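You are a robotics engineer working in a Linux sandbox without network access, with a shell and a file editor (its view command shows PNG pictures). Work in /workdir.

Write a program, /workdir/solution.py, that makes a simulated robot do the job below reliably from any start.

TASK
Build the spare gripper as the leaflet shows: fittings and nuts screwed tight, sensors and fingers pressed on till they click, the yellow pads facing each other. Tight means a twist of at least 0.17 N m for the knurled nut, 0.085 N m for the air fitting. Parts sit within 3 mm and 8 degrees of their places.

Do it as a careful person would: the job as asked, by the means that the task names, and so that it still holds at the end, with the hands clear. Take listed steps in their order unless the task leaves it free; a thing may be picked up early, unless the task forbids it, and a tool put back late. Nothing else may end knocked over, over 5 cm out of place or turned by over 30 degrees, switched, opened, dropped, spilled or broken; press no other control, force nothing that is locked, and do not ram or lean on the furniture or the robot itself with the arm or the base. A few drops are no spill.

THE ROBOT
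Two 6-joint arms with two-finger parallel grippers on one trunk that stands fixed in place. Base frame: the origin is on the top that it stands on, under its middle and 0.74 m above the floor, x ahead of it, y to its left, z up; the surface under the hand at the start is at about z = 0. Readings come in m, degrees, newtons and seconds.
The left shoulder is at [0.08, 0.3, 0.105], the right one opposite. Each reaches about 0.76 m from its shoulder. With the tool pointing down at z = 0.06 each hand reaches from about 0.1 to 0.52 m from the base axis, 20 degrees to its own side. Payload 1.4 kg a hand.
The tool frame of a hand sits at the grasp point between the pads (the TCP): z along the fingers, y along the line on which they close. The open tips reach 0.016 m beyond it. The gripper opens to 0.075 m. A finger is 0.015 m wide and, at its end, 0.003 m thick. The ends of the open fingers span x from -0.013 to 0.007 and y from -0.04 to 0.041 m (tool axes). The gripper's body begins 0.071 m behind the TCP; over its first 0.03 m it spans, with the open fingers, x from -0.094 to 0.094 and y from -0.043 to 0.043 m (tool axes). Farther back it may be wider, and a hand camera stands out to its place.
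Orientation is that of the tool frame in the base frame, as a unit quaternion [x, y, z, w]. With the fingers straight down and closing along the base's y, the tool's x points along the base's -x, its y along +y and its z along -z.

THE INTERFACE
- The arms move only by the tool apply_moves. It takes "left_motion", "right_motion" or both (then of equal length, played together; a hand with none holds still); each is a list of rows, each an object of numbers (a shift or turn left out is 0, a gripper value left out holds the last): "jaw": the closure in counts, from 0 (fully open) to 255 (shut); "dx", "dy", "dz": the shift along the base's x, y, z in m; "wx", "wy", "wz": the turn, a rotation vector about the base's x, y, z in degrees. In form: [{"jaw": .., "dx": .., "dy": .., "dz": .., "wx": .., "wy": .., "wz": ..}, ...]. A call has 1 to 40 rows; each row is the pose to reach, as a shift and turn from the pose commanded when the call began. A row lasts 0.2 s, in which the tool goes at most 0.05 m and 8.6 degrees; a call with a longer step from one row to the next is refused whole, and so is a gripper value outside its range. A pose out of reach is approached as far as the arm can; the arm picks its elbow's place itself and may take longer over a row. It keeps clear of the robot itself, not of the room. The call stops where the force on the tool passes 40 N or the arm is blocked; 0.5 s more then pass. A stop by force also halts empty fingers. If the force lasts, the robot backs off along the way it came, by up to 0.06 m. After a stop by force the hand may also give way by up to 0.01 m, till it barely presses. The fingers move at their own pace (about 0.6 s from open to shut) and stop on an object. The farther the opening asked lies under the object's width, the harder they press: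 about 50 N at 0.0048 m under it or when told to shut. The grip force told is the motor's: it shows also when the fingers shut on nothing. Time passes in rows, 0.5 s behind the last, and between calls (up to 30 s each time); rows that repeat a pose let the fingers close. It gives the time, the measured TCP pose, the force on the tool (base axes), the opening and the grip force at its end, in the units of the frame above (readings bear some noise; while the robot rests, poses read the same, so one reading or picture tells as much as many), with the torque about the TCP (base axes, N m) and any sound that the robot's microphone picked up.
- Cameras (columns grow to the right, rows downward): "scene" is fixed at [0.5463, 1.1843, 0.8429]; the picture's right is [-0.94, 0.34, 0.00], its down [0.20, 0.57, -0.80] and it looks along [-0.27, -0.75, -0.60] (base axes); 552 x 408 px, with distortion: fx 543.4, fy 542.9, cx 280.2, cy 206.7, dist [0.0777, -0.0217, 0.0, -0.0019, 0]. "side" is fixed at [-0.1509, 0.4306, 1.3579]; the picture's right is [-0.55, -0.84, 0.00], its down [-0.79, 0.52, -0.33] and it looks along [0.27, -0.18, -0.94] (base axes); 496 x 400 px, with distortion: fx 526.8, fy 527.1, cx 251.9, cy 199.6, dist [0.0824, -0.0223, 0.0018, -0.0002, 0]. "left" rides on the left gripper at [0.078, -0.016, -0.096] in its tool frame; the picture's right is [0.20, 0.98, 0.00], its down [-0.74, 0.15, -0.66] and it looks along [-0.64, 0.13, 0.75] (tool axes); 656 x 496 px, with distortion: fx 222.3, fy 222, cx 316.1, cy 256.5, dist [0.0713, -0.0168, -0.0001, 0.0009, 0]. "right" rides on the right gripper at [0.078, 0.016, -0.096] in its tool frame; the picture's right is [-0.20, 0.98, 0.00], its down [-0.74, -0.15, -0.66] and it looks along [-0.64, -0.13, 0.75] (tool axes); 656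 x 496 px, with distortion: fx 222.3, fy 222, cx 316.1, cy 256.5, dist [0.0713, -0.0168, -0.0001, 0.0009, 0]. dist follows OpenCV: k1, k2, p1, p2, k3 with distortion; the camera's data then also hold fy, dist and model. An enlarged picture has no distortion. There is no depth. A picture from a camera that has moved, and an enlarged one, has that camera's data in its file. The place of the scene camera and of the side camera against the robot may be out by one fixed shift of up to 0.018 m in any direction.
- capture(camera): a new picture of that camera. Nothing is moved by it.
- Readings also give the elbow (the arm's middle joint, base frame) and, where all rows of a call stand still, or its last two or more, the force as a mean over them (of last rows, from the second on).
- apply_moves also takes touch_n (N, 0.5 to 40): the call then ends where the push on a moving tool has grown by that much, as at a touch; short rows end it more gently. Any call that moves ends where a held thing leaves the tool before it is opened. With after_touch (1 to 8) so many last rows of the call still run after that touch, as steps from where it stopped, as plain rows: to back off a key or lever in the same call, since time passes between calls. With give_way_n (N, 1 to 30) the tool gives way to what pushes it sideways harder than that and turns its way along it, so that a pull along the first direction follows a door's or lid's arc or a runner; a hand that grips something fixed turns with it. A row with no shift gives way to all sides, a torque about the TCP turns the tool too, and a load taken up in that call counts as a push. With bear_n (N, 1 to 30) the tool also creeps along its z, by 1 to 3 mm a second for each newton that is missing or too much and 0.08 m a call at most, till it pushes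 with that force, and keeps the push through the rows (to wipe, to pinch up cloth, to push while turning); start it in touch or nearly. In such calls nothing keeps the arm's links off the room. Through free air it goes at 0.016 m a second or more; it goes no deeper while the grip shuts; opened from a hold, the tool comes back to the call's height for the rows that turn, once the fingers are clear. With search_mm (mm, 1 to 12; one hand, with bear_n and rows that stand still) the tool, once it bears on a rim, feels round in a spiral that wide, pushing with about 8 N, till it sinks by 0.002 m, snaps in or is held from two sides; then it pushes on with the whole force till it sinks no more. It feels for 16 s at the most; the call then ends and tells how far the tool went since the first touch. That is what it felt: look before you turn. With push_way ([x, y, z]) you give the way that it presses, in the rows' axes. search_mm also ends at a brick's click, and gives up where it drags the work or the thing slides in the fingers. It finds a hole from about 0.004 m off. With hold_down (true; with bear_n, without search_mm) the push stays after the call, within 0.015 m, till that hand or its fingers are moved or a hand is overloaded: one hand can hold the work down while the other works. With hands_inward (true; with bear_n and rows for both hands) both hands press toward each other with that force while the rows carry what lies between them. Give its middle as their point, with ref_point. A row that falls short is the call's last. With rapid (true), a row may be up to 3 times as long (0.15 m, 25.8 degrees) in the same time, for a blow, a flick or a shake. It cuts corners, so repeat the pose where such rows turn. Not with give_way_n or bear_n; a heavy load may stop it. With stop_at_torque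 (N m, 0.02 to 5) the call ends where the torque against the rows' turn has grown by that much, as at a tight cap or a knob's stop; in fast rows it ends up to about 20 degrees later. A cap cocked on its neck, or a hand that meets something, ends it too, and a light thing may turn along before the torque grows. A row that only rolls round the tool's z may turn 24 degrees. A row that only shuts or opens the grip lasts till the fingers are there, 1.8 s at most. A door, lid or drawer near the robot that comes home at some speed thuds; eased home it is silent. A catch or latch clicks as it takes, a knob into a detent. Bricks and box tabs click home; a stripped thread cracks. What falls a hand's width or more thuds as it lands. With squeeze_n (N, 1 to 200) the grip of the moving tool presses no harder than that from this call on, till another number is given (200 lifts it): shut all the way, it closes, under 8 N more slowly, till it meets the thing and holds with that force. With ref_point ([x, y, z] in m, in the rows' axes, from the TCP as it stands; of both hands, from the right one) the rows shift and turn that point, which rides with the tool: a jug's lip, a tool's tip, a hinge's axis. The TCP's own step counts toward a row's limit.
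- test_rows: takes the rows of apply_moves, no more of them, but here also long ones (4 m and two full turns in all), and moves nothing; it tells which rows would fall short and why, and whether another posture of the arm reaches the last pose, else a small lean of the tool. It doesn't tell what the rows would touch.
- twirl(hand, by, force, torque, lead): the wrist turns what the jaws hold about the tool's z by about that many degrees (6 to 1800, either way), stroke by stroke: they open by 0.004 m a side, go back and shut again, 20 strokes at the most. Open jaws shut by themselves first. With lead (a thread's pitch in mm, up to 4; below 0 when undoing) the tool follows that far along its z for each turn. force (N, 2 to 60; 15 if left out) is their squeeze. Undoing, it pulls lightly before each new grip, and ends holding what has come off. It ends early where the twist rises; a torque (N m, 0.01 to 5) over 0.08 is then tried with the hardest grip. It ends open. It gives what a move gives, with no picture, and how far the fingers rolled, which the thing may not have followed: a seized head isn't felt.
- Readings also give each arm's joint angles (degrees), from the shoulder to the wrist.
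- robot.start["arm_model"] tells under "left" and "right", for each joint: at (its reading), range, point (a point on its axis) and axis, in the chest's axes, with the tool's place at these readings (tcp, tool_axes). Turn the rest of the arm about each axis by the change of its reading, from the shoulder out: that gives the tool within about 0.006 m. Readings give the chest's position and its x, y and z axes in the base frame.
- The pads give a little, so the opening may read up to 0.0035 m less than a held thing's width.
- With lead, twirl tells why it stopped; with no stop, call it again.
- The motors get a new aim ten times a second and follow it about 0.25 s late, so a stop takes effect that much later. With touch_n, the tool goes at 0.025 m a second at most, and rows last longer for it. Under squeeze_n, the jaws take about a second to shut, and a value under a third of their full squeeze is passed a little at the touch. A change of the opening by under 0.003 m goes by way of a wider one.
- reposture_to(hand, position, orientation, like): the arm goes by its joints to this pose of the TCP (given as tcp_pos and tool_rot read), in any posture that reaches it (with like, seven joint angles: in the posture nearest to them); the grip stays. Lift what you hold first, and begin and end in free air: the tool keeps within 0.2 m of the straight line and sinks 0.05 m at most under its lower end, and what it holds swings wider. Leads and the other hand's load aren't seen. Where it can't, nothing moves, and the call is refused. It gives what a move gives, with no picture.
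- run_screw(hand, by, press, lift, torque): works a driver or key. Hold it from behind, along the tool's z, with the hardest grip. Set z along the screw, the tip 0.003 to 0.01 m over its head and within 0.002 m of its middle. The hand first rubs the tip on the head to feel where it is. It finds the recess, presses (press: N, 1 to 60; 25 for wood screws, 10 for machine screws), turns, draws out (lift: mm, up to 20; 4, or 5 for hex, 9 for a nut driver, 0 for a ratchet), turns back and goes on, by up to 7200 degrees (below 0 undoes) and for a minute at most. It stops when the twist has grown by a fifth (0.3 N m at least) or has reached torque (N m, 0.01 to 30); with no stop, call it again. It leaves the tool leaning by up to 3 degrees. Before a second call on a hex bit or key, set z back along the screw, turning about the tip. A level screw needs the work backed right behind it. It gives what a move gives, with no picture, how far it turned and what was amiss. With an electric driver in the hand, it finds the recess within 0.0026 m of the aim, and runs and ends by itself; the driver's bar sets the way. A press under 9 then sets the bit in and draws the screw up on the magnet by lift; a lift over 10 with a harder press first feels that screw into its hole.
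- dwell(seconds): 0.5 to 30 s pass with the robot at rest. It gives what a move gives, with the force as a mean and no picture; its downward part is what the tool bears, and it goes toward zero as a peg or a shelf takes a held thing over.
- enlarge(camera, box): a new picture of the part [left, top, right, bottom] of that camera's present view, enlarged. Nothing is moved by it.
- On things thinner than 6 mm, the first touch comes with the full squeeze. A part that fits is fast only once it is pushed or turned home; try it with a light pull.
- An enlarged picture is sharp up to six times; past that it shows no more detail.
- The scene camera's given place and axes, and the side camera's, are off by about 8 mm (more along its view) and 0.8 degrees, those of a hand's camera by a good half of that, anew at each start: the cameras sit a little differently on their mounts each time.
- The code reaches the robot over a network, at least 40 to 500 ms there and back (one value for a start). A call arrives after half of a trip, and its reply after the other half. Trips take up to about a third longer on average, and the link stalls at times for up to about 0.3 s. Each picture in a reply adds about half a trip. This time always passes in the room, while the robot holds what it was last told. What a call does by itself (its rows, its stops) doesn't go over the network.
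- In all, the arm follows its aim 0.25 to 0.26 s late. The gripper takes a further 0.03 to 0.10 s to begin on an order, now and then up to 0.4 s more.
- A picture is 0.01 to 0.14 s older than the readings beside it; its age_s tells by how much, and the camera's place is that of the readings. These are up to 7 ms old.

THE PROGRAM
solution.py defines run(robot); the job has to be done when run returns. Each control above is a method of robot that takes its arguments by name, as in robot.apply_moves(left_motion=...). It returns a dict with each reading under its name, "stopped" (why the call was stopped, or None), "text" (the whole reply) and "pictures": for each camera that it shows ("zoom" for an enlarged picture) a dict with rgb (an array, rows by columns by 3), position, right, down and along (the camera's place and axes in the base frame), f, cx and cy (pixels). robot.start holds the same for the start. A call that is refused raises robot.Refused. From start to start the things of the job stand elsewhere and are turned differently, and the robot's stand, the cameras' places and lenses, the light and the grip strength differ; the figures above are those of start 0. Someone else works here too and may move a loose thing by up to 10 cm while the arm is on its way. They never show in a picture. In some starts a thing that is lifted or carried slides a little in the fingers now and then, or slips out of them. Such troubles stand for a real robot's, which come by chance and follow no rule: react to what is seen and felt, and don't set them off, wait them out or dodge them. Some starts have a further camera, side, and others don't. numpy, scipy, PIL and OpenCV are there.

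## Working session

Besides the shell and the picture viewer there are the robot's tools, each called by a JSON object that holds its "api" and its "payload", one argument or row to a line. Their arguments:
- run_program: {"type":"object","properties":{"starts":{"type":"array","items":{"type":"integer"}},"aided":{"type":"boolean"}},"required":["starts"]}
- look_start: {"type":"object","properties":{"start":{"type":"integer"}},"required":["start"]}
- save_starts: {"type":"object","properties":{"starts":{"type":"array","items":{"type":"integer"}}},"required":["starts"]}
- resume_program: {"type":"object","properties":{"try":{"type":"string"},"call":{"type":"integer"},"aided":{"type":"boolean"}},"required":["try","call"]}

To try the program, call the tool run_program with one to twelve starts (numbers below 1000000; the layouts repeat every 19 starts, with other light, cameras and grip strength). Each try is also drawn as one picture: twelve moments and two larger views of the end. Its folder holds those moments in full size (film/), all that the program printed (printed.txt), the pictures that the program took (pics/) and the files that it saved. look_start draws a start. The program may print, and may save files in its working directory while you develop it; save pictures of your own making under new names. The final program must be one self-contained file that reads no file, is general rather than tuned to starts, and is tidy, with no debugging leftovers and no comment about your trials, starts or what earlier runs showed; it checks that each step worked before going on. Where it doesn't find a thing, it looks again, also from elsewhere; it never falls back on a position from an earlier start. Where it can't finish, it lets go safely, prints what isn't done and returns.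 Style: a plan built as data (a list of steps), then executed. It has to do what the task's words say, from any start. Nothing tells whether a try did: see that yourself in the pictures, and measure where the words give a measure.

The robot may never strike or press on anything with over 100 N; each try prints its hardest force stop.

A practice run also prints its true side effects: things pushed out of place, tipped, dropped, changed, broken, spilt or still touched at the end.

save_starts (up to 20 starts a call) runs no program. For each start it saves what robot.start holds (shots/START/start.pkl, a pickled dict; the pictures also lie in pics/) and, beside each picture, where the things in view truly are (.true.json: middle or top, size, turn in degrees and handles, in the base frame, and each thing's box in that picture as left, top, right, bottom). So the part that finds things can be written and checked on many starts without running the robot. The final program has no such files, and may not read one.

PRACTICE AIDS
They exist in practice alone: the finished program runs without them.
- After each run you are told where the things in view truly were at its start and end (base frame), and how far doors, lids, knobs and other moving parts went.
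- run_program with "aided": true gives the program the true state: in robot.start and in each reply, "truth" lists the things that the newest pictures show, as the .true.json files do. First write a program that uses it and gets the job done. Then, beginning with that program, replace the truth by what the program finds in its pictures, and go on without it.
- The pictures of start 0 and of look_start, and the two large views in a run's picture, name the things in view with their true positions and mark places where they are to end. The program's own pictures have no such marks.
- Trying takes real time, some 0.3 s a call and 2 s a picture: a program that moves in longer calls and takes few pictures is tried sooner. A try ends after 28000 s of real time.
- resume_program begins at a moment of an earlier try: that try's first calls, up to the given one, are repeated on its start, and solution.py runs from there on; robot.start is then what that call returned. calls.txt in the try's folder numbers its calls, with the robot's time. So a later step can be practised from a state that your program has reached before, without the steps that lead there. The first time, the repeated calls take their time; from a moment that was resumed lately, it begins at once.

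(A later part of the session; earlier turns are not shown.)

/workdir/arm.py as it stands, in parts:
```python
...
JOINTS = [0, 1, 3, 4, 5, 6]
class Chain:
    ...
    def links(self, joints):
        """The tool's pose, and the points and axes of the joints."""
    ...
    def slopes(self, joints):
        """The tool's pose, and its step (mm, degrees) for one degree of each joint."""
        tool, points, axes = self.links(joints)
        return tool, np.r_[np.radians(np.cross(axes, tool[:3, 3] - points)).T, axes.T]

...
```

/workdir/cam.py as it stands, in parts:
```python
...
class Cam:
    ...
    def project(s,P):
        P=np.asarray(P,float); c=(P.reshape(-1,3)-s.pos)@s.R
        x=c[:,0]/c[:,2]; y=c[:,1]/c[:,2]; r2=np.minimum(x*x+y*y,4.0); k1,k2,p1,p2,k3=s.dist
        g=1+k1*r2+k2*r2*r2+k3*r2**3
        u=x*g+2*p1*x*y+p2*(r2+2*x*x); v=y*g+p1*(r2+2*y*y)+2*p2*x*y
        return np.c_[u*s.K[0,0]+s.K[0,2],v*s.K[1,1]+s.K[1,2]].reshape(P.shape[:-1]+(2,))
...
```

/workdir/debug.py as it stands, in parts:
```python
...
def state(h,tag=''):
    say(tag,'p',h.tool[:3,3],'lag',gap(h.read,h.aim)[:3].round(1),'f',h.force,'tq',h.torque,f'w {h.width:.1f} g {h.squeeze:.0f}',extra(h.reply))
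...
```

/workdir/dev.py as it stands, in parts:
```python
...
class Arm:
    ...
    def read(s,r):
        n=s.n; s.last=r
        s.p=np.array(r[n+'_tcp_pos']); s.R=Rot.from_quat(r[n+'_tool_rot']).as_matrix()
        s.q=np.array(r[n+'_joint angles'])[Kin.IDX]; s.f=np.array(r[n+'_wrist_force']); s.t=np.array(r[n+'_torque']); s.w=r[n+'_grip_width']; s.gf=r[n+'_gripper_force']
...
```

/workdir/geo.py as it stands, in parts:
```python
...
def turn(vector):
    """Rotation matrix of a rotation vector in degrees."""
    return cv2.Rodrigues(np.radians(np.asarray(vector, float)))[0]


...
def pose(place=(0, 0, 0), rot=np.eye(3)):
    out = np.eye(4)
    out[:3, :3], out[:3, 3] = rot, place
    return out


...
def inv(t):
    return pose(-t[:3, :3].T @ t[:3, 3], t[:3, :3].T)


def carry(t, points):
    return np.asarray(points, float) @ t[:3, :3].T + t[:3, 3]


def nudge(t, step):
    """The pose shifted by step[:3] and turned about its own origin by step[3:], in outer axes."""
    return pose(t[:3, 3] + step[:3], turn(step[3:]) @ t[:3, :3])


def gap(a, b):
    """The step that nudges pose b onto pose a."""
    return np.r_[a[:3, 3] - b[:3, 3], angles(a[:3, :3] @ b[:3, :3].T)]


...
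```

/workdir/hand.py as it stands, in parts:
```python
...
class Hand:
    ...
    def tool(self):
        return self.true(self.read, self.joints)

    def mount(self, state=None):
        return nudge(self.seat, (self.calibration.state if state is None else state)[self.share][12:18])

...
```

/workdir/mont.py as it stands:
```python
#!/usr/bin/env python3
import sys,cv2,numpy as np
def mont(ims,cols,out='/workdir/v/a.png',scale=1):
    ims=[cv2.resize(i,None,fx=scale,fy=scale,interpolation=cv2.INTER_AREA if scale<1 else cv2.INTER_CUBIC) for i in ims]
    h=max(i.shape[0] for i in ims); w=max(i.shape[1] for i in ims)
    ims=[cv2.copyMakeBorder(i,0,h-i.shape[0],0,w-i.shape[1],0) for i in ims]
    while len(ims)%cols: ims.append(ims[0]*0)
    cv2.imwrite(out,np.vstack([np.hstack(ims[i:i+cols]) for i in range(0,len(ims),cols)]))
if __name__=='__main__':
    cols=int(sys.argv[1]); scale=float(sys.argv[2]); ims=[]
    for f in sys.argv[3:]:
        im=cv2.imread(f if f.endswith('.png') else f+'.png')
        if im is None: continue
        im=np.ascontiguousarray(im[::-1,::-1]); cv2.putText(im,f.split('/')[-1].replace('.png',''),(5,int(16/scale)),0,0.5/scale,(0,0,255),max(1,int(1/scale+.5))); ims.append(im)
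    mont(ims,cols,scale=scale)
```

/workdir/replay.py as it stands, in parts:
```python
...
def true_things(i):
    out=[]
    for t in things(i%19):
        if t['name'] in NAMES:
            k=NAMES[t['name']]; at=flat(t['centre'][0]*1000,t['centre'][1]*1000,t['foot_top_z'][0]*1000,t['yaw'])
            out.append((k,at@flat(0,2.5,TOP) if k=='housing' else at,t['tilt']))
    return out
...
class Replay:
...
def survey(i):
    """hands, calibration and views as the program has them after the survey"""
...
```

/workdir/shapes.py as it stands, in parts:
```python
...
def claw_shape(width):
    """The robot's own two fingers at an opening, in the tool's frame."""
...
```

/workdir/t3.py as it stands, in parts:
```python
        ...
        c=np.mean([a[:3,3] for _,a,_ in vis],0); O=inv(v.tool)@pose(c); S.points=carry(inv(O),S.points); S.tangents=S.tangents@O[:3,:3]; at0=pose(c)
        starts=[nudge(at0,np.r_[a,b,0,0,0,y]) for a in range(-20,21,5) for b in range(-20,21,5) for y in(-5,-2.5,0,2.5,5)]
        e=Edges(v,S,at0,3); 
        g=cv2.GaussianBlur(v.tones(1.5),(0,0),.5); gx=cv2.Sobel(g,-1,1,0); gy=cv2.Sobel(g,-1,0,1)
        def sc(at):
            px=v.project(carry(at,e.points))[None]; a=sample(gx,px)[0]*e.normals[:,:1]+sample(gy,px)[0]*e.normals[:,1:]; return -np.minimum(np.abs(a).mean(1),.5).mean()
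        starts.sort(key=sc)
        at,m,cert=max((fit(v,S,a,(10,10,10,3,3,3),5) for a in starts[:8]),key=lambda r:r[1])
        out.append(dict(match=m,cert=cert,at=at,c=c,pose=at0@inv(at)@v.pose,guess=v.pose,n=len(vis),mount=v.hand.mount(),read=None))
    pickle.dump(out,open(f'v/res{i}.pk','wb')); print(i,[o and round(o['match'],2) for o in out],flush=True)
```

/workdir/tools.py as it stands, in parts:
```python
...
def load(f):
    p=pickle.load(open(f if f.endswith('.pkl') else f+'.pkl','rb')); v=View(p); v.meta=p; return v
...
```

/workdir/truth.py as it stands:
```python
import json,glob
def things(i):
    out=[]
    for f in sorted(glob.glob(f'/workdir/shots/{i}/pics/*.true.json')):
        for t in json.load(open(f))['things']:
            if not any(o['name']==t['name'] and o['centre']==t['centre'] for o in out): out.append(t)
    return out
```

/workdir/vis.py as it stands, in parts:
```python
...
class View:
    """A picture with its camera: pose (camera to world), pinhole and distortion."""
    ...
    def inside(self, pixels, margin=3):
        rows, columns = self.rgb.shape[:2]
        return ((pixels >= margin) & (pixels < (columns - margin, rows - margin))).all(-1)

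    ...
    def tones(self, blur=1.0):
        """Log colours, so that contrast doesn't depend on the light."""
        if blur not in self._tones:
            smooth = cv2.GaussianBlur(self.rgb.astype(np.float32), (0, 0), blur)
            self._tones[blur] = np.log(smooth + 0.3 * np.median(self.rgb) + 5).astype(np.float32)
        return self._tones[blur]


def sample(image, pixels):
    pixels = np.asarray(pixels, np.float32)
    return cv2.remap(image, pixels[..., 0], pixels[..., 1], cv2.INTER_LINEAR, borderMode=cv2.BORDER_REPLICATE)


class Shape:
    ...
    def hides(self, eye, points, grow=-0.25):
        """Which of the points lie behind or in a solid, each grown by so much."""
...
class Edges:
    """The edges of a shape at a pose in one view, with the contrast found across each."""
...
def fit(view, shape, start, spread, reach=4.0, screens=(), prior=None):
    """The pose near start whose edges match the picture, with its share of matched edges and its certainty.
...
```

View /workdir/v/a.png

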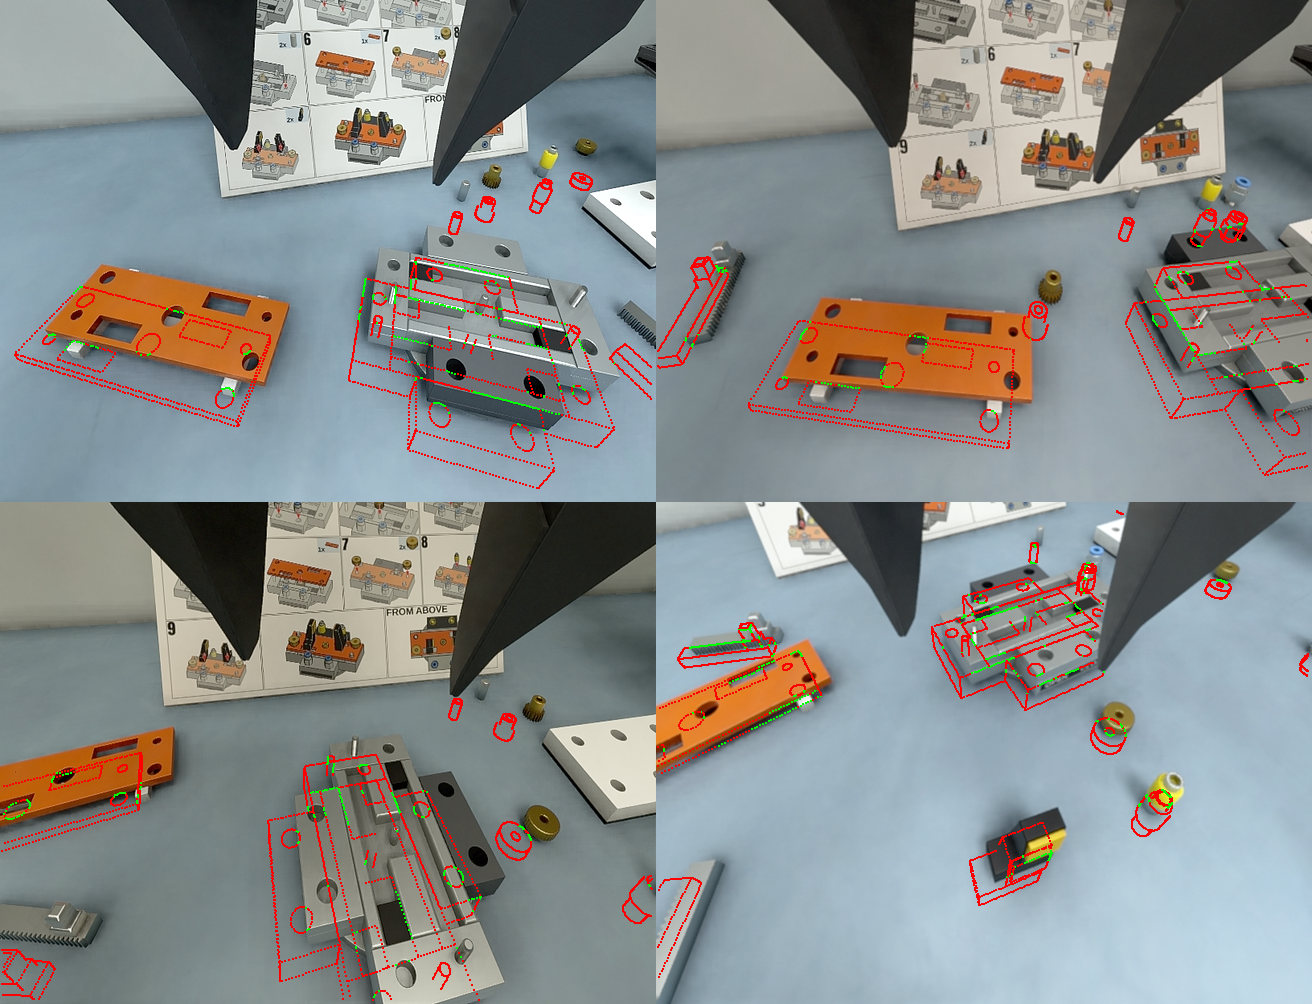

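```bash
cd /workdir && python3 - <<'E'
s=open('t3.py').read()
s=s.replace("starts=[nudge(at0,np.r_[a,b,0,0,0,y]) for a in range(-20,21,5) for b in range(-20,21,5) for y in(-5,-2.5,0,2.5,5)]",
"starts=[v.tool@pose((0,0,0),turn((a,b,y)))@inv(v.tool)@at0 for a in np.arange(-6,6.1,.75) for b in np.arange(-7.5,7.6,.75) for y in np.arange(-7.5,7.6,1.5)]")
s=s.replace("e=Edges(v,S,at0,3); ","e=Edges(v,S,at0,3); sub=slice(None,None,max(1,len(e.points)//250)); e.points=e.points[sub]; e.normals=e.normals[sub]").replace("v.tones(1.5),(0,0),.5","v.tones(1.5),(0,0),2.5").replace(".mean(1),.5)",".mean(1),.25)")
s=s.replace("fit(v,S,a,(10,10,10,3,3,3),5) for a in starts[:8]","fit(v,S,a,(6,6,6,2,2,2),5) for a in starts[:10]").replace("at,m,cert=max(","at,m,cert=max(").replace("        out.append(dict(match","        at,m,cert=fit(v,S,at,(30,30,30,9,9,9),2)\n        out.append(dict(match")
open('t3.py','w').write(s)
E
export OMP_NUM_THREADS=1; python3 t3.py 0 2 4 6 8 10 12 14 16 18 > v/a.txt & python3 t3.py 1 3 5 7 9 11 13 15 17 > v/b.txt; wait; cat v/a.txt v/b.txt
cat > t5.py <<'E'
from replay import *
from scipy.optimize import least_squares
D=[]
for i in range(19):
    hands,cal,views=survey(i); R=pickle.load(open(f'v/res{i}.pk','rb')); RP=Replay(i); zs=[r for n,k,r in RP.log if n=='enlarge']; zs=zs[2:9]+zs[11:18]
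    for s,h in hands.items():
        rows=[]
        for v,r,z in zip(views,R,zs):
            if v.hand is h and r and r['match']>.52:
                p=View({k:a for k,a in z['pictures']['zoom'].items()}).pose; rows.append(dict(read=p@inv(h.seat),joints=np.array(z[f'{s}_joint angles'])[JOINTS],cam=r['pose'],cert=r['cert'],c=r['c']))
        D.append(dict(i=i,side=s,chain=h.chain,seat=h.seat,rows=rows,m=cal.state[h.share][12:18],mc=cal.spread[h.share,h.share][12:18,12:18]))
pickle.dump(D,open('v/D.pk','wb'))
E
python3 t5.py
```

```text
0 [0.72, 0.69, 0.59, 0.63, 0.73, 0.69, 0.65, None, 0.68, 0.64, 0.65, None, None, 0.63]
2 [0.78, 0.75, 0.71, 0.69, 0.74, None, 0.7, 0.74, 0.78, 0.75, 0.7, 0.63, 0.6, 0.66]
4 [None, 0.66, 0.6, 0.47, None, None, 0.67, 0.72, 0.75, 0.74, 0.57, 0.61, 0.6, 0.66]
6 [None, 0.69, 0.68, 0.68, None, None, None, 0.67, 0.72, 0.75, 0.69, 0.63, 0.67, 0.67]
8 [None, 0.74, 0.72, 0.74, None, None, 0.73, 0.54, 0.65, 0.68, 0.63, 0.6, 0.59, 0.58]
10 [None, 0.69, 0.67, 0.69, 0.79, 0.61, 0.72, None, 0.6, 0.61, 0.65, None, None, 0.61]
12 [0.73, 0.67, 0.62, 0.66, 0.69, 0.73, 0.65, None, 0.64, 0.63, 0.58, None, None, 0.33]
14 [None, 0.59, 0.62, 0.64, None, 0.6, 0.7, None, 0.68, 0.69, 0.66, None, None, None]
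16 [0.73, 0.61, 0.63, 0.62, 0.67, 0.75, 0.67, 0.7, 0.72, 0.7, 0.73, None, None, 0.67]
18 [0.79, 0.76, 0.73, 0.73, 0.78, 0.8, 0.74, 0.71, 0.7, 0.66, 0.63, None, None, 0.63]
1 [None, 0.7, 0.69, 0.68, None, None, 0.7, 0.7, 0.75, 0.71, 0.62, 0.67, None, 0.65]
3 [0.8, 0.69, 0.64, 0.64, None, None, 0.76, 0.6, 0.72, 0.72, 0.71, None, None, 0.75]
5 [0.71, 0.7, 0.62, 0.68, 0.76, 0.67, 0.69, None, 0.68, 0.68, 0.66, None, None, 0.61]
7 [0.74, 0.63, 0.55, 0.63, 0.72, 0.69, 0.62, 0.63, 0.57, 0.64, 0.58, None, None, 0.6]
9 [0.77, 0.69, 0.69, 0.64, None, None, 0.74, 0.65, 0.71, 0.71, 0.67, 0.67, None, 0.65]
11 [0.68, 0.68, 0.65, 0.62, 0.73, 0.63, 0.65, 0.75, 0.74, 0.65, 0.61, None, None, 0.7]
13 [0.69, 0.69, 0.64, 0.68, 0.74, None, 0.74, 0.71, 0.72, 0.7, 0.62, None, None, 0.67]
15 [None, 0.79, 0.63, 0.74, None, None, 0.81, 0.58, 0.64, 0.58, 0.55, 0.64, None, 0.54]
17 [None, 0.61, 0.62, 0.64, 0.68, 0.69, 0.66, None, 0.65, 0.67, 0.68, None, None, 0.68]Traceback (most recent call last):
  File "/workdir/t5.py", line 10, in <module>
    p=View({k:a for k,a in z['pictures']['zoom'].items()}).pose; rows.append(dict(read=p@inv(h.seat),joints=np.array(z[f'{s}_joint angles'])[JOINTS],cam=r['pose'],cert=r['cert'],c=r['c']))
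                                                                                                                     ~^^^^^^^^^^^^^^^^^^^^^
KeyError: 'left_joint angles'
```

```bash
cd /workdir && sed -i "s/zs=\[r for n,k,r in RP.log if n=='enlarge'\]/zs=[{**RP.log[j-1][2],**r} for j,(n,k,r) in enumerate(RP.log) if n=='enlarge']/" t5.py && python3 t5.py && cat > t6.py <<'E'
from replay import *
import sys
D=pickle.load(open('v/D.pk','rb'))
names='j1 j2 j3 j4 j5 j6 bx by bz brx bry brz cx cy cz crx cry crz s2 s3 s4 tx ty tz trx try trz'.split()
def model(d,r,e):
    tool,points,axes=d['chain'].links(r['joints']); slopes=np.r_[np.radians(np.cross(axes,tool[:3,3]-points)).T,axes.T]
    masses=[(points[2],1.0),(points[3],0.5),(carry(tool,(-40,0,-110)),1.0)]
    mom=np.array([sum(m*np.cross(Z,points[j]-at)@-axes[j] for at,m in masses[j-1:]) for j in(1,2,3)])/-300
    stand=pose(d['chain'].points[0]*(1,1,0)); off=e[:6]+np.r_[0,e[18:21]*mom,0,0]
    return nudge(stand,e[6:12])@inv(stand)@nudge(r['read'],slopes@off)@nudge(np.eye(4),e[21:27])@nudge(d['seat'],e[12:18])
def solve(d,mean,sd,floor):
    e=mean.copy(); e[12:18]=d['m']; P=np.diag(sd**2); P[12:18,12:18]=d['mc']; e0=e.copy()
    def res(e): return np.concatenate([gap(model(d,r,e)@inv(r['cam'])@pose(r['c']),pose(r['c'])) for r in d['rows']])
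    N=np.zeros((6*len(d['rows']),)*2)
    for j,r in enumerate(d['rows']): N[6*j:6*j+6,6*j:6*j+6]=np.linalg.inv(r['cert'])*4+np.diag(floor**2)
    for it in range(3):
        b=res(e); J=np.array([res(e+.01*u)-b for u in np.eye(27)]).T/.01; S=J@P@J.T+N; inn=b+J@(e0-e); e=e0-P@J.T@np.linalg.solve(S,inn)
    return e,res(e).reshape(-1,6),inn@np.linalg.solve(S,inn)+np.linalg.slogdet(S)[1],P-P@J.T@np.linalg.solve(S,J@P)
mean=np.zeros(27); mean[18:21]=.1,.3,.7; sd=np.r_[1,1,1,1.2,1,2,2.5,2.5,2,1,1,.3,6,6,6,.5,.5,.5,.3,.3,.4,2,2,2,2,2,2]; floor=np.array([.5,.5,.35,.12,.12,.15])
for em in range(12):
    out=[solve(d,mean,sd,floor) for d in D]; E=np.array([o[0] for o in out]); V=np.mean([np.diag(o[3]) for o in out],0); R=np.vstack([o[1] for o in out])
    if em in(0,11): print(em,'nll',round(sum(o[2] for o in out)),'res rms',np.sqrt((R**2).mean(0)),'med',np.median(np.abs(R),0))
    k=np.r_[0:12,18:27]; mean[k]=E.mean(0)[k]; sd[k]=np.sqrt(E.var(0)+V)[k]
print(' '.join(f'{n}:{m:.2f}±{s:.2f}({v**.5:.2f})' for n,m,s,v in zip(names,mean,sd,V)))
for d,o in list(zip(D,out))[:38:3]: print(d['i'],d['side'][0],o[0][:6],o[0][6:12],o[0][21:],np.abs(o[1]).max(0)[:3])
E
python3 t6.py
```

```text
0 nll 1864 res rms [0.54 0.59 0.63 0.3  0.31 0.25] med [0.28 0.42 0.22 0.11 0.16 0.13]
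11 nll 746 res rms [0.52 0.52 0.6  0.32 0.33 0.25] med [0.29 0.36 0.23 0.11 0.15 0.13]
j1:-0.17±0.22(0.17) j2:0.49±0.34(0.22) j3:1.02±0.25(0.22) j4:-0.76±2.02(0.25) j5:-0.23±0.99(0.17) j6:-0.23±2.30(0.54) bx:1.72±8.48(0.83) by:0.11±2.10(0.69) bz:-2.61±0.87(0.76) brx:0.04±0.14(0.10) bry:-0.89±0.36(0.15) brz:-0.05±0.19(0.16) cx:0.00±6.00(0.34) cy:0.00±6.00(0.44) cz:0.00±6.00(0.38) crx:0.00±0.50(0.15) cry:0.00±0.50(0.16) crz:0.00±0.50(0.22) s2:-0.09±0.06(0.05) s3:0.02±0.18(0.16) s4:-0.39±0.26(0.25) tx:-0.20±0.44(0.36) ty:0.11±0.44(0.40) tz:-4.18±0.94(0.84) trx:0.05±0.15(0.13) try:0.03±0.14(0.13) trz:-0.07±0.63(0.54)
0 l [-0.17  0.31  0.88  0.23 -0.26  4.7 ] [ 3.8   3.04 -1.79  0.16 -0.33 -0.06] [-0.58  0.08 -4.76  0.12  0.11 -0.43] [0.72 1.07 0.57]
1 r [-0.01  0.26  1.08  0.1   0.58  2.95] [ 5.84 -2.25 -2.92 -0.06 -0.67  0.06] [-0.24  0.34 -4.    0.17 -0.04 -0.13] [0.67 1.82 2.99]
3 l [-0.34  0.21  0.95  2.5  -0.85 -1.7 ] [12.39  1.69 -2.58  0.05 -0.19  0.08] [ 0.   -0.03 -4.54  0.05  0.07  0.31] [0.66 0.76 0.53]
4 r [-0.24  0.43  0.8  -4.36 -0.39  3.89] [-15.    -3.17  -2.95   0.13  -0.82  -0.09] [ 0.39  0.23 -5.14 -0.12 -0.08  0.13] [2.54 1.08 3.84]
6 l [-0.37  0.24  1.03 -1.25 -0.51 -0.17] [-0.27 -0.23 -2.66 -0.02 -0.81  0.09] [ 0.04 -0.04 -4.15  0.03  0.04  0.16] [0.9  0.52 0.52]
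7 r [-0.17  0.43  1.16  0.24  0.   -1.79] [ 7.06  0.45 -3.15  0.1  -0.74 -0.04] [ 0.26  0.19 -4.    0.04  0.1  -0.32] [1.65 1.64 1.31]
9 l [-0.2   0.47  1.02 -2.37 -0.21 -1.77] [-2.76 -0.63 -2.56  0.06 -1.14 -0.03] [-0.08  0.06 -3.99  0.05  0.04  0.14] [0.72 0.41 0.37]
10 r [-0.51  0.48  0.81 -1.75 -2.51 -0.06] [-4.25 -2.88 -1.94  0.16 -0.45 -0.3 ] [-0.14  0.21 -4.76 -0.06  0.05 -0.2 ] [0.83 0.83 1.05]
12 l [-0.19  0.41  1.08 -2.53  0.31 -2.24] [-5.95 -1.7  -2.42  0.07 -1.09 -0.04] [-0.76  0.22 -3.69  0.04  0.1  -0.01] [0.67 0.49 1.03]
13 r [-0.19  0.3   0.99 -0.56 -0.53 -2.16] [ 1.67  0.74 -2.86 -0.03 -0.72 -0.07] [ 0.18  0.43 -4.34  0.    0.08 -0.7 ] [0.51 0.79 2.33]
15 l [-0.12  0.75  1.09  2.66 -0.84 -0.61] [16.22  3.68 -3.07  0.18 -1.07 -0.08] [-0.18 -0.23 -4.17  0.1   0.05  0.46] [0.57 0.76 0.23]
16 r [ 0.01  0.37  1.22 -0.11  0.2  -4.53] [ 6.31  1.72 -3.41  0.08 -1.1   0.08] [ 0.25  0.27 -3.7  -0.02  0.08 -0.61] [0.54 0.48 0.2 ]
18 l [-0.13  0.63  1.18  2.41  1.12  2.55] [15.39 -0.82 -2.66 -0.12 -0.98 -0.07] [-0.44 -0.16 -4.23  0.02  0.03 -0.09] [0.85 0.86 0.36]
```

```bash
cd /workdir && cat > t7.py <<'E'
src=open('t6.py').read().split("mean=np.zeros(27)")[0].replace("    return nudge(stand,e[6:12])@inv(stand)","    return pose(-d['home']@e[:6])@nudge(stand,e[6:12])@inv(stand)")
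exec(src)
for d in D:
    d['home']=d['chain'].slopes(np.array([.4,26,75,80,90,.4]))[1][:3]*(0,0,0,1,1,1)
floor=np.array([.5,.5,.35,.12,.12,.15])
def go(fixed,n=8):
    mean=np.zeros(27); sd=np.r_[.5,.5,.5,2,1,2,2.5,2.5,2,1,1,.3,6,6,6,.5,.5,.5,.3,.3,.4,2,2,2,2,2,2]; sd[fixed]=1e-4
    for em in range(n):
        out=[solve(d,mean,sd,floor) for d in D]; E=np.array([o[0] for o in out]); V=np.mean([np.diag(o[3]) for o in out],0); R=np.vstack([o[1] for o in out])
        if em==1:
            for d,o in zip(D,out): d['rows']=[r for r,x in zip(d['rows'],o[1]) if np.abs(x[3:]).max()<1.0 and np.abs(x[:3]).max()<2.2]
        k=np.r_[0:12,18:27]; mean[k]=E.mean(0)[k]; sd[k]=np.sqrt(E.var(0)+V)[k]
    print(fixed,sum(len(d['rows']) for d in D),'nll',round(sum(o[2] for o in out)),'res rms',np.sqrt((R**2).mean(0)),'mean',R.mean(0))
    print('  ',' '.join(f'{n}:{m:.2f}±{s:.2f}' for n,m,s,v in zip(names,mean,sd,V) if s>.01 and n[0]!='c'))
go([]); go([21,22,24,25,26]); go([21,22,23,24,25,26]); go([18,19,20,21,22,24,25,26]); go([18,19,20,21,22,23,24,25,26])
E
python3 t7.py
```

```text
Still running in the background as job /tmp/bash_jobs.1000/d61a8a8b5a27 (pid 1982).
```

```bash
cat /tmp/bash_jobs.1000/d61a8a8b5a27/stdout; cd /workdir; nproc; uptime; cat > t8.py <<'E'
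from replay import *
cols=dict(housing=(128,128,128),cover=(0,120,255),sensor=(0,255,255),fitting=(255,100,0),nut=(0,150,150),pinion=(0,90,120),rack=(255,255,255),dowel=(255,0,255),finger=(0,0,255),table=(0,255,0))
probes=dict(housing=[(x,y,0) for x in(-75,-64,64,75) for y in(-3,3)]+[(0,-50,0),(0,-60,0)],cover=[(x,0,8) for x in(-60,-30,30,60)],sensor=[(0,0,24),(0,0,27)],fitting=[(0,0,16)],blue=[(6,0,36),(-6,0,36),(0,6,36),(0,-6,36)],nut=[(8,0,18),(-8,0,18),(0,8,18),(0,-8,18),(0,0,8)],pinion=[(0,0,14),(0,0,6)],rack=[(x,-1,11) for x in(-5,10,25)],dowel=[(0,0,10),(0,0,16),(0,0,28)],finger=[(0,0,10),(0,8,25)],wing=[(0,50,0),(10,45,0),(-10,45,0)])
S={k:[] for k in list(probes)+['table']}; import sys
for i in range(19):
    hands,cal,views=survey(i); R=pickle.load(open(f'v/res{i}.pk','rb')); T=true_things(i); tabs=[]; claws=[]
    for v,r in zip(views,R):
        if not r or r['match']<.55: continue
        v.tool=r['pose']@inv(v.hand.mount()); v.pose=r['pose']; L=np.log(cv2.GaussianBlur(v.rgb.astype(np.float32),(0,0),1)+4); cl=claw_shape(75); eye=v.pose[:3,3]
        def get(P):
            px=v.project(P); ok=v.inside(px)&((P-eye)@v.pose[:3,2]>50)&~cl.hides(carry(inv(v.tool),eye),carry(inv(v.tool),P),3); return sample(L,px[ok][None])[0] if ok.any() else np.zeros((0,3))
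        g=np.array([(x,y,0) for x in range(120,400,10) for y in range(-420,260,10)],float); g=g[np.all([np.linalg.norm(g[:,:2]-a[:2,3],axis=1)>(130 if k in('housing','cover') else 50) for k,a,_ in T],0)]
        t=get(g)
        if len(t)<50: continue
        tab=np.median(t,0); tabs.append(f"{v.hand.side[0]}{tab.mean():.1f}/{tab[0]-tab[1]:.2f}/{tab[2]-tab[1]:.2f}"); S['table']+=list(t[::5]-tab)
        for k,at,tilt in T:
            for p in [k]+{'fitting':['blue'],'housing':['wing']}.get(k,[]):
                if tilt==0: S[p]+=list(get(carry(at,probes[p]))-tab)
    if i%3==0: print(i,*tabs)
for k,a in S.items():
    a=np.array(a); f=np.c_[a.mean(1),a[:,0]-a[:,1],a[:,2]-a[:,1]]; print(f'{k:8s}',len(a),'lum',np.percentile(f[:,0],(2,10,50,90,98)),'a',np.percentile(f[:,1],(2,10,50,90,98)),'b',np.percentile(f[:,2],(2,10,50,90,98)))
E
OMP_NUM_THREADS=1 python3 t8.py
```

```text
[] 194 nll 273 res rms [0.43 0.49 0.38 0.22 0.26 0.18] mean [ 0.01 -0.01  0.01 -0.02 -0.02  0.01]
   j1:-0.16±0.19 j2:0.62±0.31 j3:0.21±0.15 j4:-0.31±2.16 j5:-0.25±0.99 j6:-0.14±2.24 bx:2.98±0.82 by:0.28±1.71 bz:-2.56±1.04 brx:0.01±0.14 bry:-0.88±0.34 brz:-0.05±0.17 s2:-0.04±0.06 s3:-0.13±0.12 s4:-0.44±0.28 tx:0.23±0.41 ty:0.14±0.50 tz:-1.69±1.27 trx:0.05±0.16 try:0.10±0.15 trz:-0.07±0.89
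[21, 22, 24, 25, 26] 194 nll 261 res rms [0.47 0.53 0.39 0.22 0.27 0.18] mean [ 0.01 -0.01  0.01 -0.02 -0.02  0.01]
   j1:-0.11±0.20 j2:0.56±0.32 j3:0.28±0.15 j4:-0.32±2.18 j5:-0.25±0.99 j6:-0.34±2.41 bx:3.21±0.79 by:0.27±1.87 bz:-2.76±1.09 brx:0.01±0.13 bry:-0.90±0.34 brz:-0.03±0.18 s2:-0.07±0.06 s3:-0.16±0.11 s4:-0.32±0.28 tz:-2.11±1.22
[21, 22, 23, 24, 25, 26] 194 nll 317 res rms [0.48 0.59 0.39 0.22 0.26 0.18] mean [ 0.02 -0.01  0.01 -0.02 -0.02  0.01]
   j1:-0.09±0.20 j2:0.45±0.32 j3:0.16±0.14 j4:-0.07±2.18 j5:-0.26±0.99 j6:-0.33±2.41 bx:2.48±0.85 by:0.24±1.86 bz:-1.68±1.46 brx:0.01±0.14 bry:-0.89±0.34 brz:-0.03±0.18 s2:-0.09±0.06 s3:-0.09±0.11 s4:-0.45±0.30
[18, 19, 20, 21, 22, 24, 25, 26] 194 nll 269 res rms [0.47 0.53 0.4  0.23 0.28 0.18] mean [ 0.02 -0.01  0.02 -0.02 -0.02  0.01]
   j1:-0.12±0.20 j2:0.77±0.27 j3:0.12±0.12 j4:-0.04±2.19 j5:-0.27±1.00 j6:-0.35±2.41 bx:1.98±0.80 by:0.27±1.87 bz:-3.98±1.00 brx:0.02±0.14 bry:-0.91±0.33 brz:-0.03±0.18 tz:-2.48±1.20
[18, 19, 20, 21, 22, 23, 24, 25, 26] 194 nll 349 res rms [0.49 0.59 0.41 0.23 0.28 0.18] mean [ 0.02 -0.01  0.01 -0.02 -0.01  0.01]
   j1:-0.10±0.20 j2:0.67±0.27 j3:-0.15±0.12 j4:0.28±2.19 j5:-0.29±0.99 j6:-0.34±2.41 bx:1.00±0.84 by:0.25±1.85 bz:-2.76±1.41 brx:0.02±0.15 bry:-0.89±0.32 brz:-0.03±0.18
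2
 17:40:15 up 55 min,  0 users,  load average: 0.83, 0.97, 0.98
0 l5.0/-0.20/0.04 l5.0/-0.20/0.04 l5.0/-0.20/0.04 r4.7/-0.16/0.00 r5.0/-0.14/0.00 r4.8/-0.15/0.01 r4.8/-0.16/0.01
3 l4.7/-0.12/0.04 l4.9/-0.12/0.05 l4.9/-0.12/0.05 r5.2/0.02/-0.08 r5.2/0.02/-0.08 r4.9/-0.14/0.05 r4.9/-0.14/0.05 r4.6/-0.13/0.06
6 l4.8/-0.15/0.05 l4.9/-0.15/0.05 l4.8/-0.15/0.05 r4.9/-0.16/0.07 r4.9/-0.16/0.07 r4.9/-0.17/0.07 r4.6/-0.19/0.08 r4.7/-0.19/0.07 r4.8/-0.14/0.07
9 l4.7/-0.12/0.04 l4.7/-0.13/0.03 l4.8/-0.12/0.03 l4.8/-0.11/0.04 r4.6/-0.18/0.05 r4.9/-0.17/0.06 r4.9/-0.17/0.06 r5.0/-0.17/0.06 r4.6/-0.19/0.06 r4.9/-0.18/0.05
12 l4.9/-0.18/0.10 l4.9/-0.18/0.10 l4.8/-0.17/0.10 l5.1/-0.16/0.10 r4.7/-0.15/0.07 r4.8/-0.14/0.09 r4.7/-0.15/0.08
15 l5.0/-0.20/0.12 l4.9/-0.21/0.11 l4.9/-0.21/0.11 l5.0/-0.22/0.11 r5.0/-0.14/0.09 r4.8/-0.15/0.11 r5.0/-0.15/0.10 r4.6/-0.17/0.10
18 l4.6/-0.12/-0.00 l4.7/-0.14/-0.00 l4.8/-0.14/-0.00 l4.9/-0.13/0.00 r4.3/-0.14/-0.03 r4.8/-0.11/-0.03 r4.8/-0.11/-0.03 r4.7/-0.11/-0.03 r4.7/-0.12/-0.04
housing  740 lum [-0.39 -0.22 -0.07  0.24  0.44] a [-0.02  0.11  0.13  0.15  0.16] b [-0.15 -0.14 -0.12 -0.11  0.01]
cover    175 lum [-1.08 -0.99 -0.79 -0.59 -0.42] a [0.85 0.97 1.02 1.05 1.07] b [-2.32 -2.08 -1.74 -1.36 -1.26]
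sensor   311 lum [-1.17 -0.93 -0.66 -0.34  0.11] a [0.09 0.19 0.24 0.25 0.26] b [-3.12 -2.98 -2.71 -2.02 -0.68]
fitting  141 lum [-0.64 -0.45 -0.18  0.03  0.16] a [-0.21 -0.06  0.01  0.06  0.11] b [-0.1  -0.07 -0.04  0.07  0.28]
blue     536 lum [-0.6  -0.22  0.01  0.24  0.38] a [-0.43 -0.33 -0.26 -0.18 -0.12] b [0.19 0.23 0.3  0.34 0.38]
nut      719 lum [-1.37 -1.11 -0.78 -0.23  0.33] a [0.2  0.28 0.37 0.4  0.42] b [-1.83 -1.61 -1.26 -0.88 -0.53]
pinion   163 lum [-1.86 -1.69 -1.27 -0.74 -0.24] a [0.22 0.26 0.37 0.49 0.55] b [-1.84 -1.72 -1.46 -1.15 -0.8 ]
rack     297 lum [-0.8  -0.57 -0.25  0.05  0.54] a [0.   0.1  0.14 0.16 0.19] b [-0.19 -0.17 -0.14 -0.1  -0.03]
dowel    476 lum [-0.86 -0.61 -0.31  0.12  0.6 ] a [-0.12 -0.06  0.02  0.16  0.19] b [-0.16 -0.14 -0.05 -0.01  0.05]
finger   162 lum [-3.53 -3.37 -3.02 -1.21 -0.76] a [-0.14 -0.02  0.13  0.34  0.39] b [-2.28 -1.04 -0.07  0.04  0.09]
wing     224 lum [-1.05 -0.95 -0.78 -0.57 -0.47] a [-0.02  0.09  0.12  0.14  0.15] b [-0.12 -0.09 -0.07 -0.05  0.05]
table    12396 lum [-0.54 -0.29 -0.    0.17  0.66] a [-0.06 -0.03 -0.    0.03  0.17] b [-0.12 -0.02 -0.    0.01  0.03]
```

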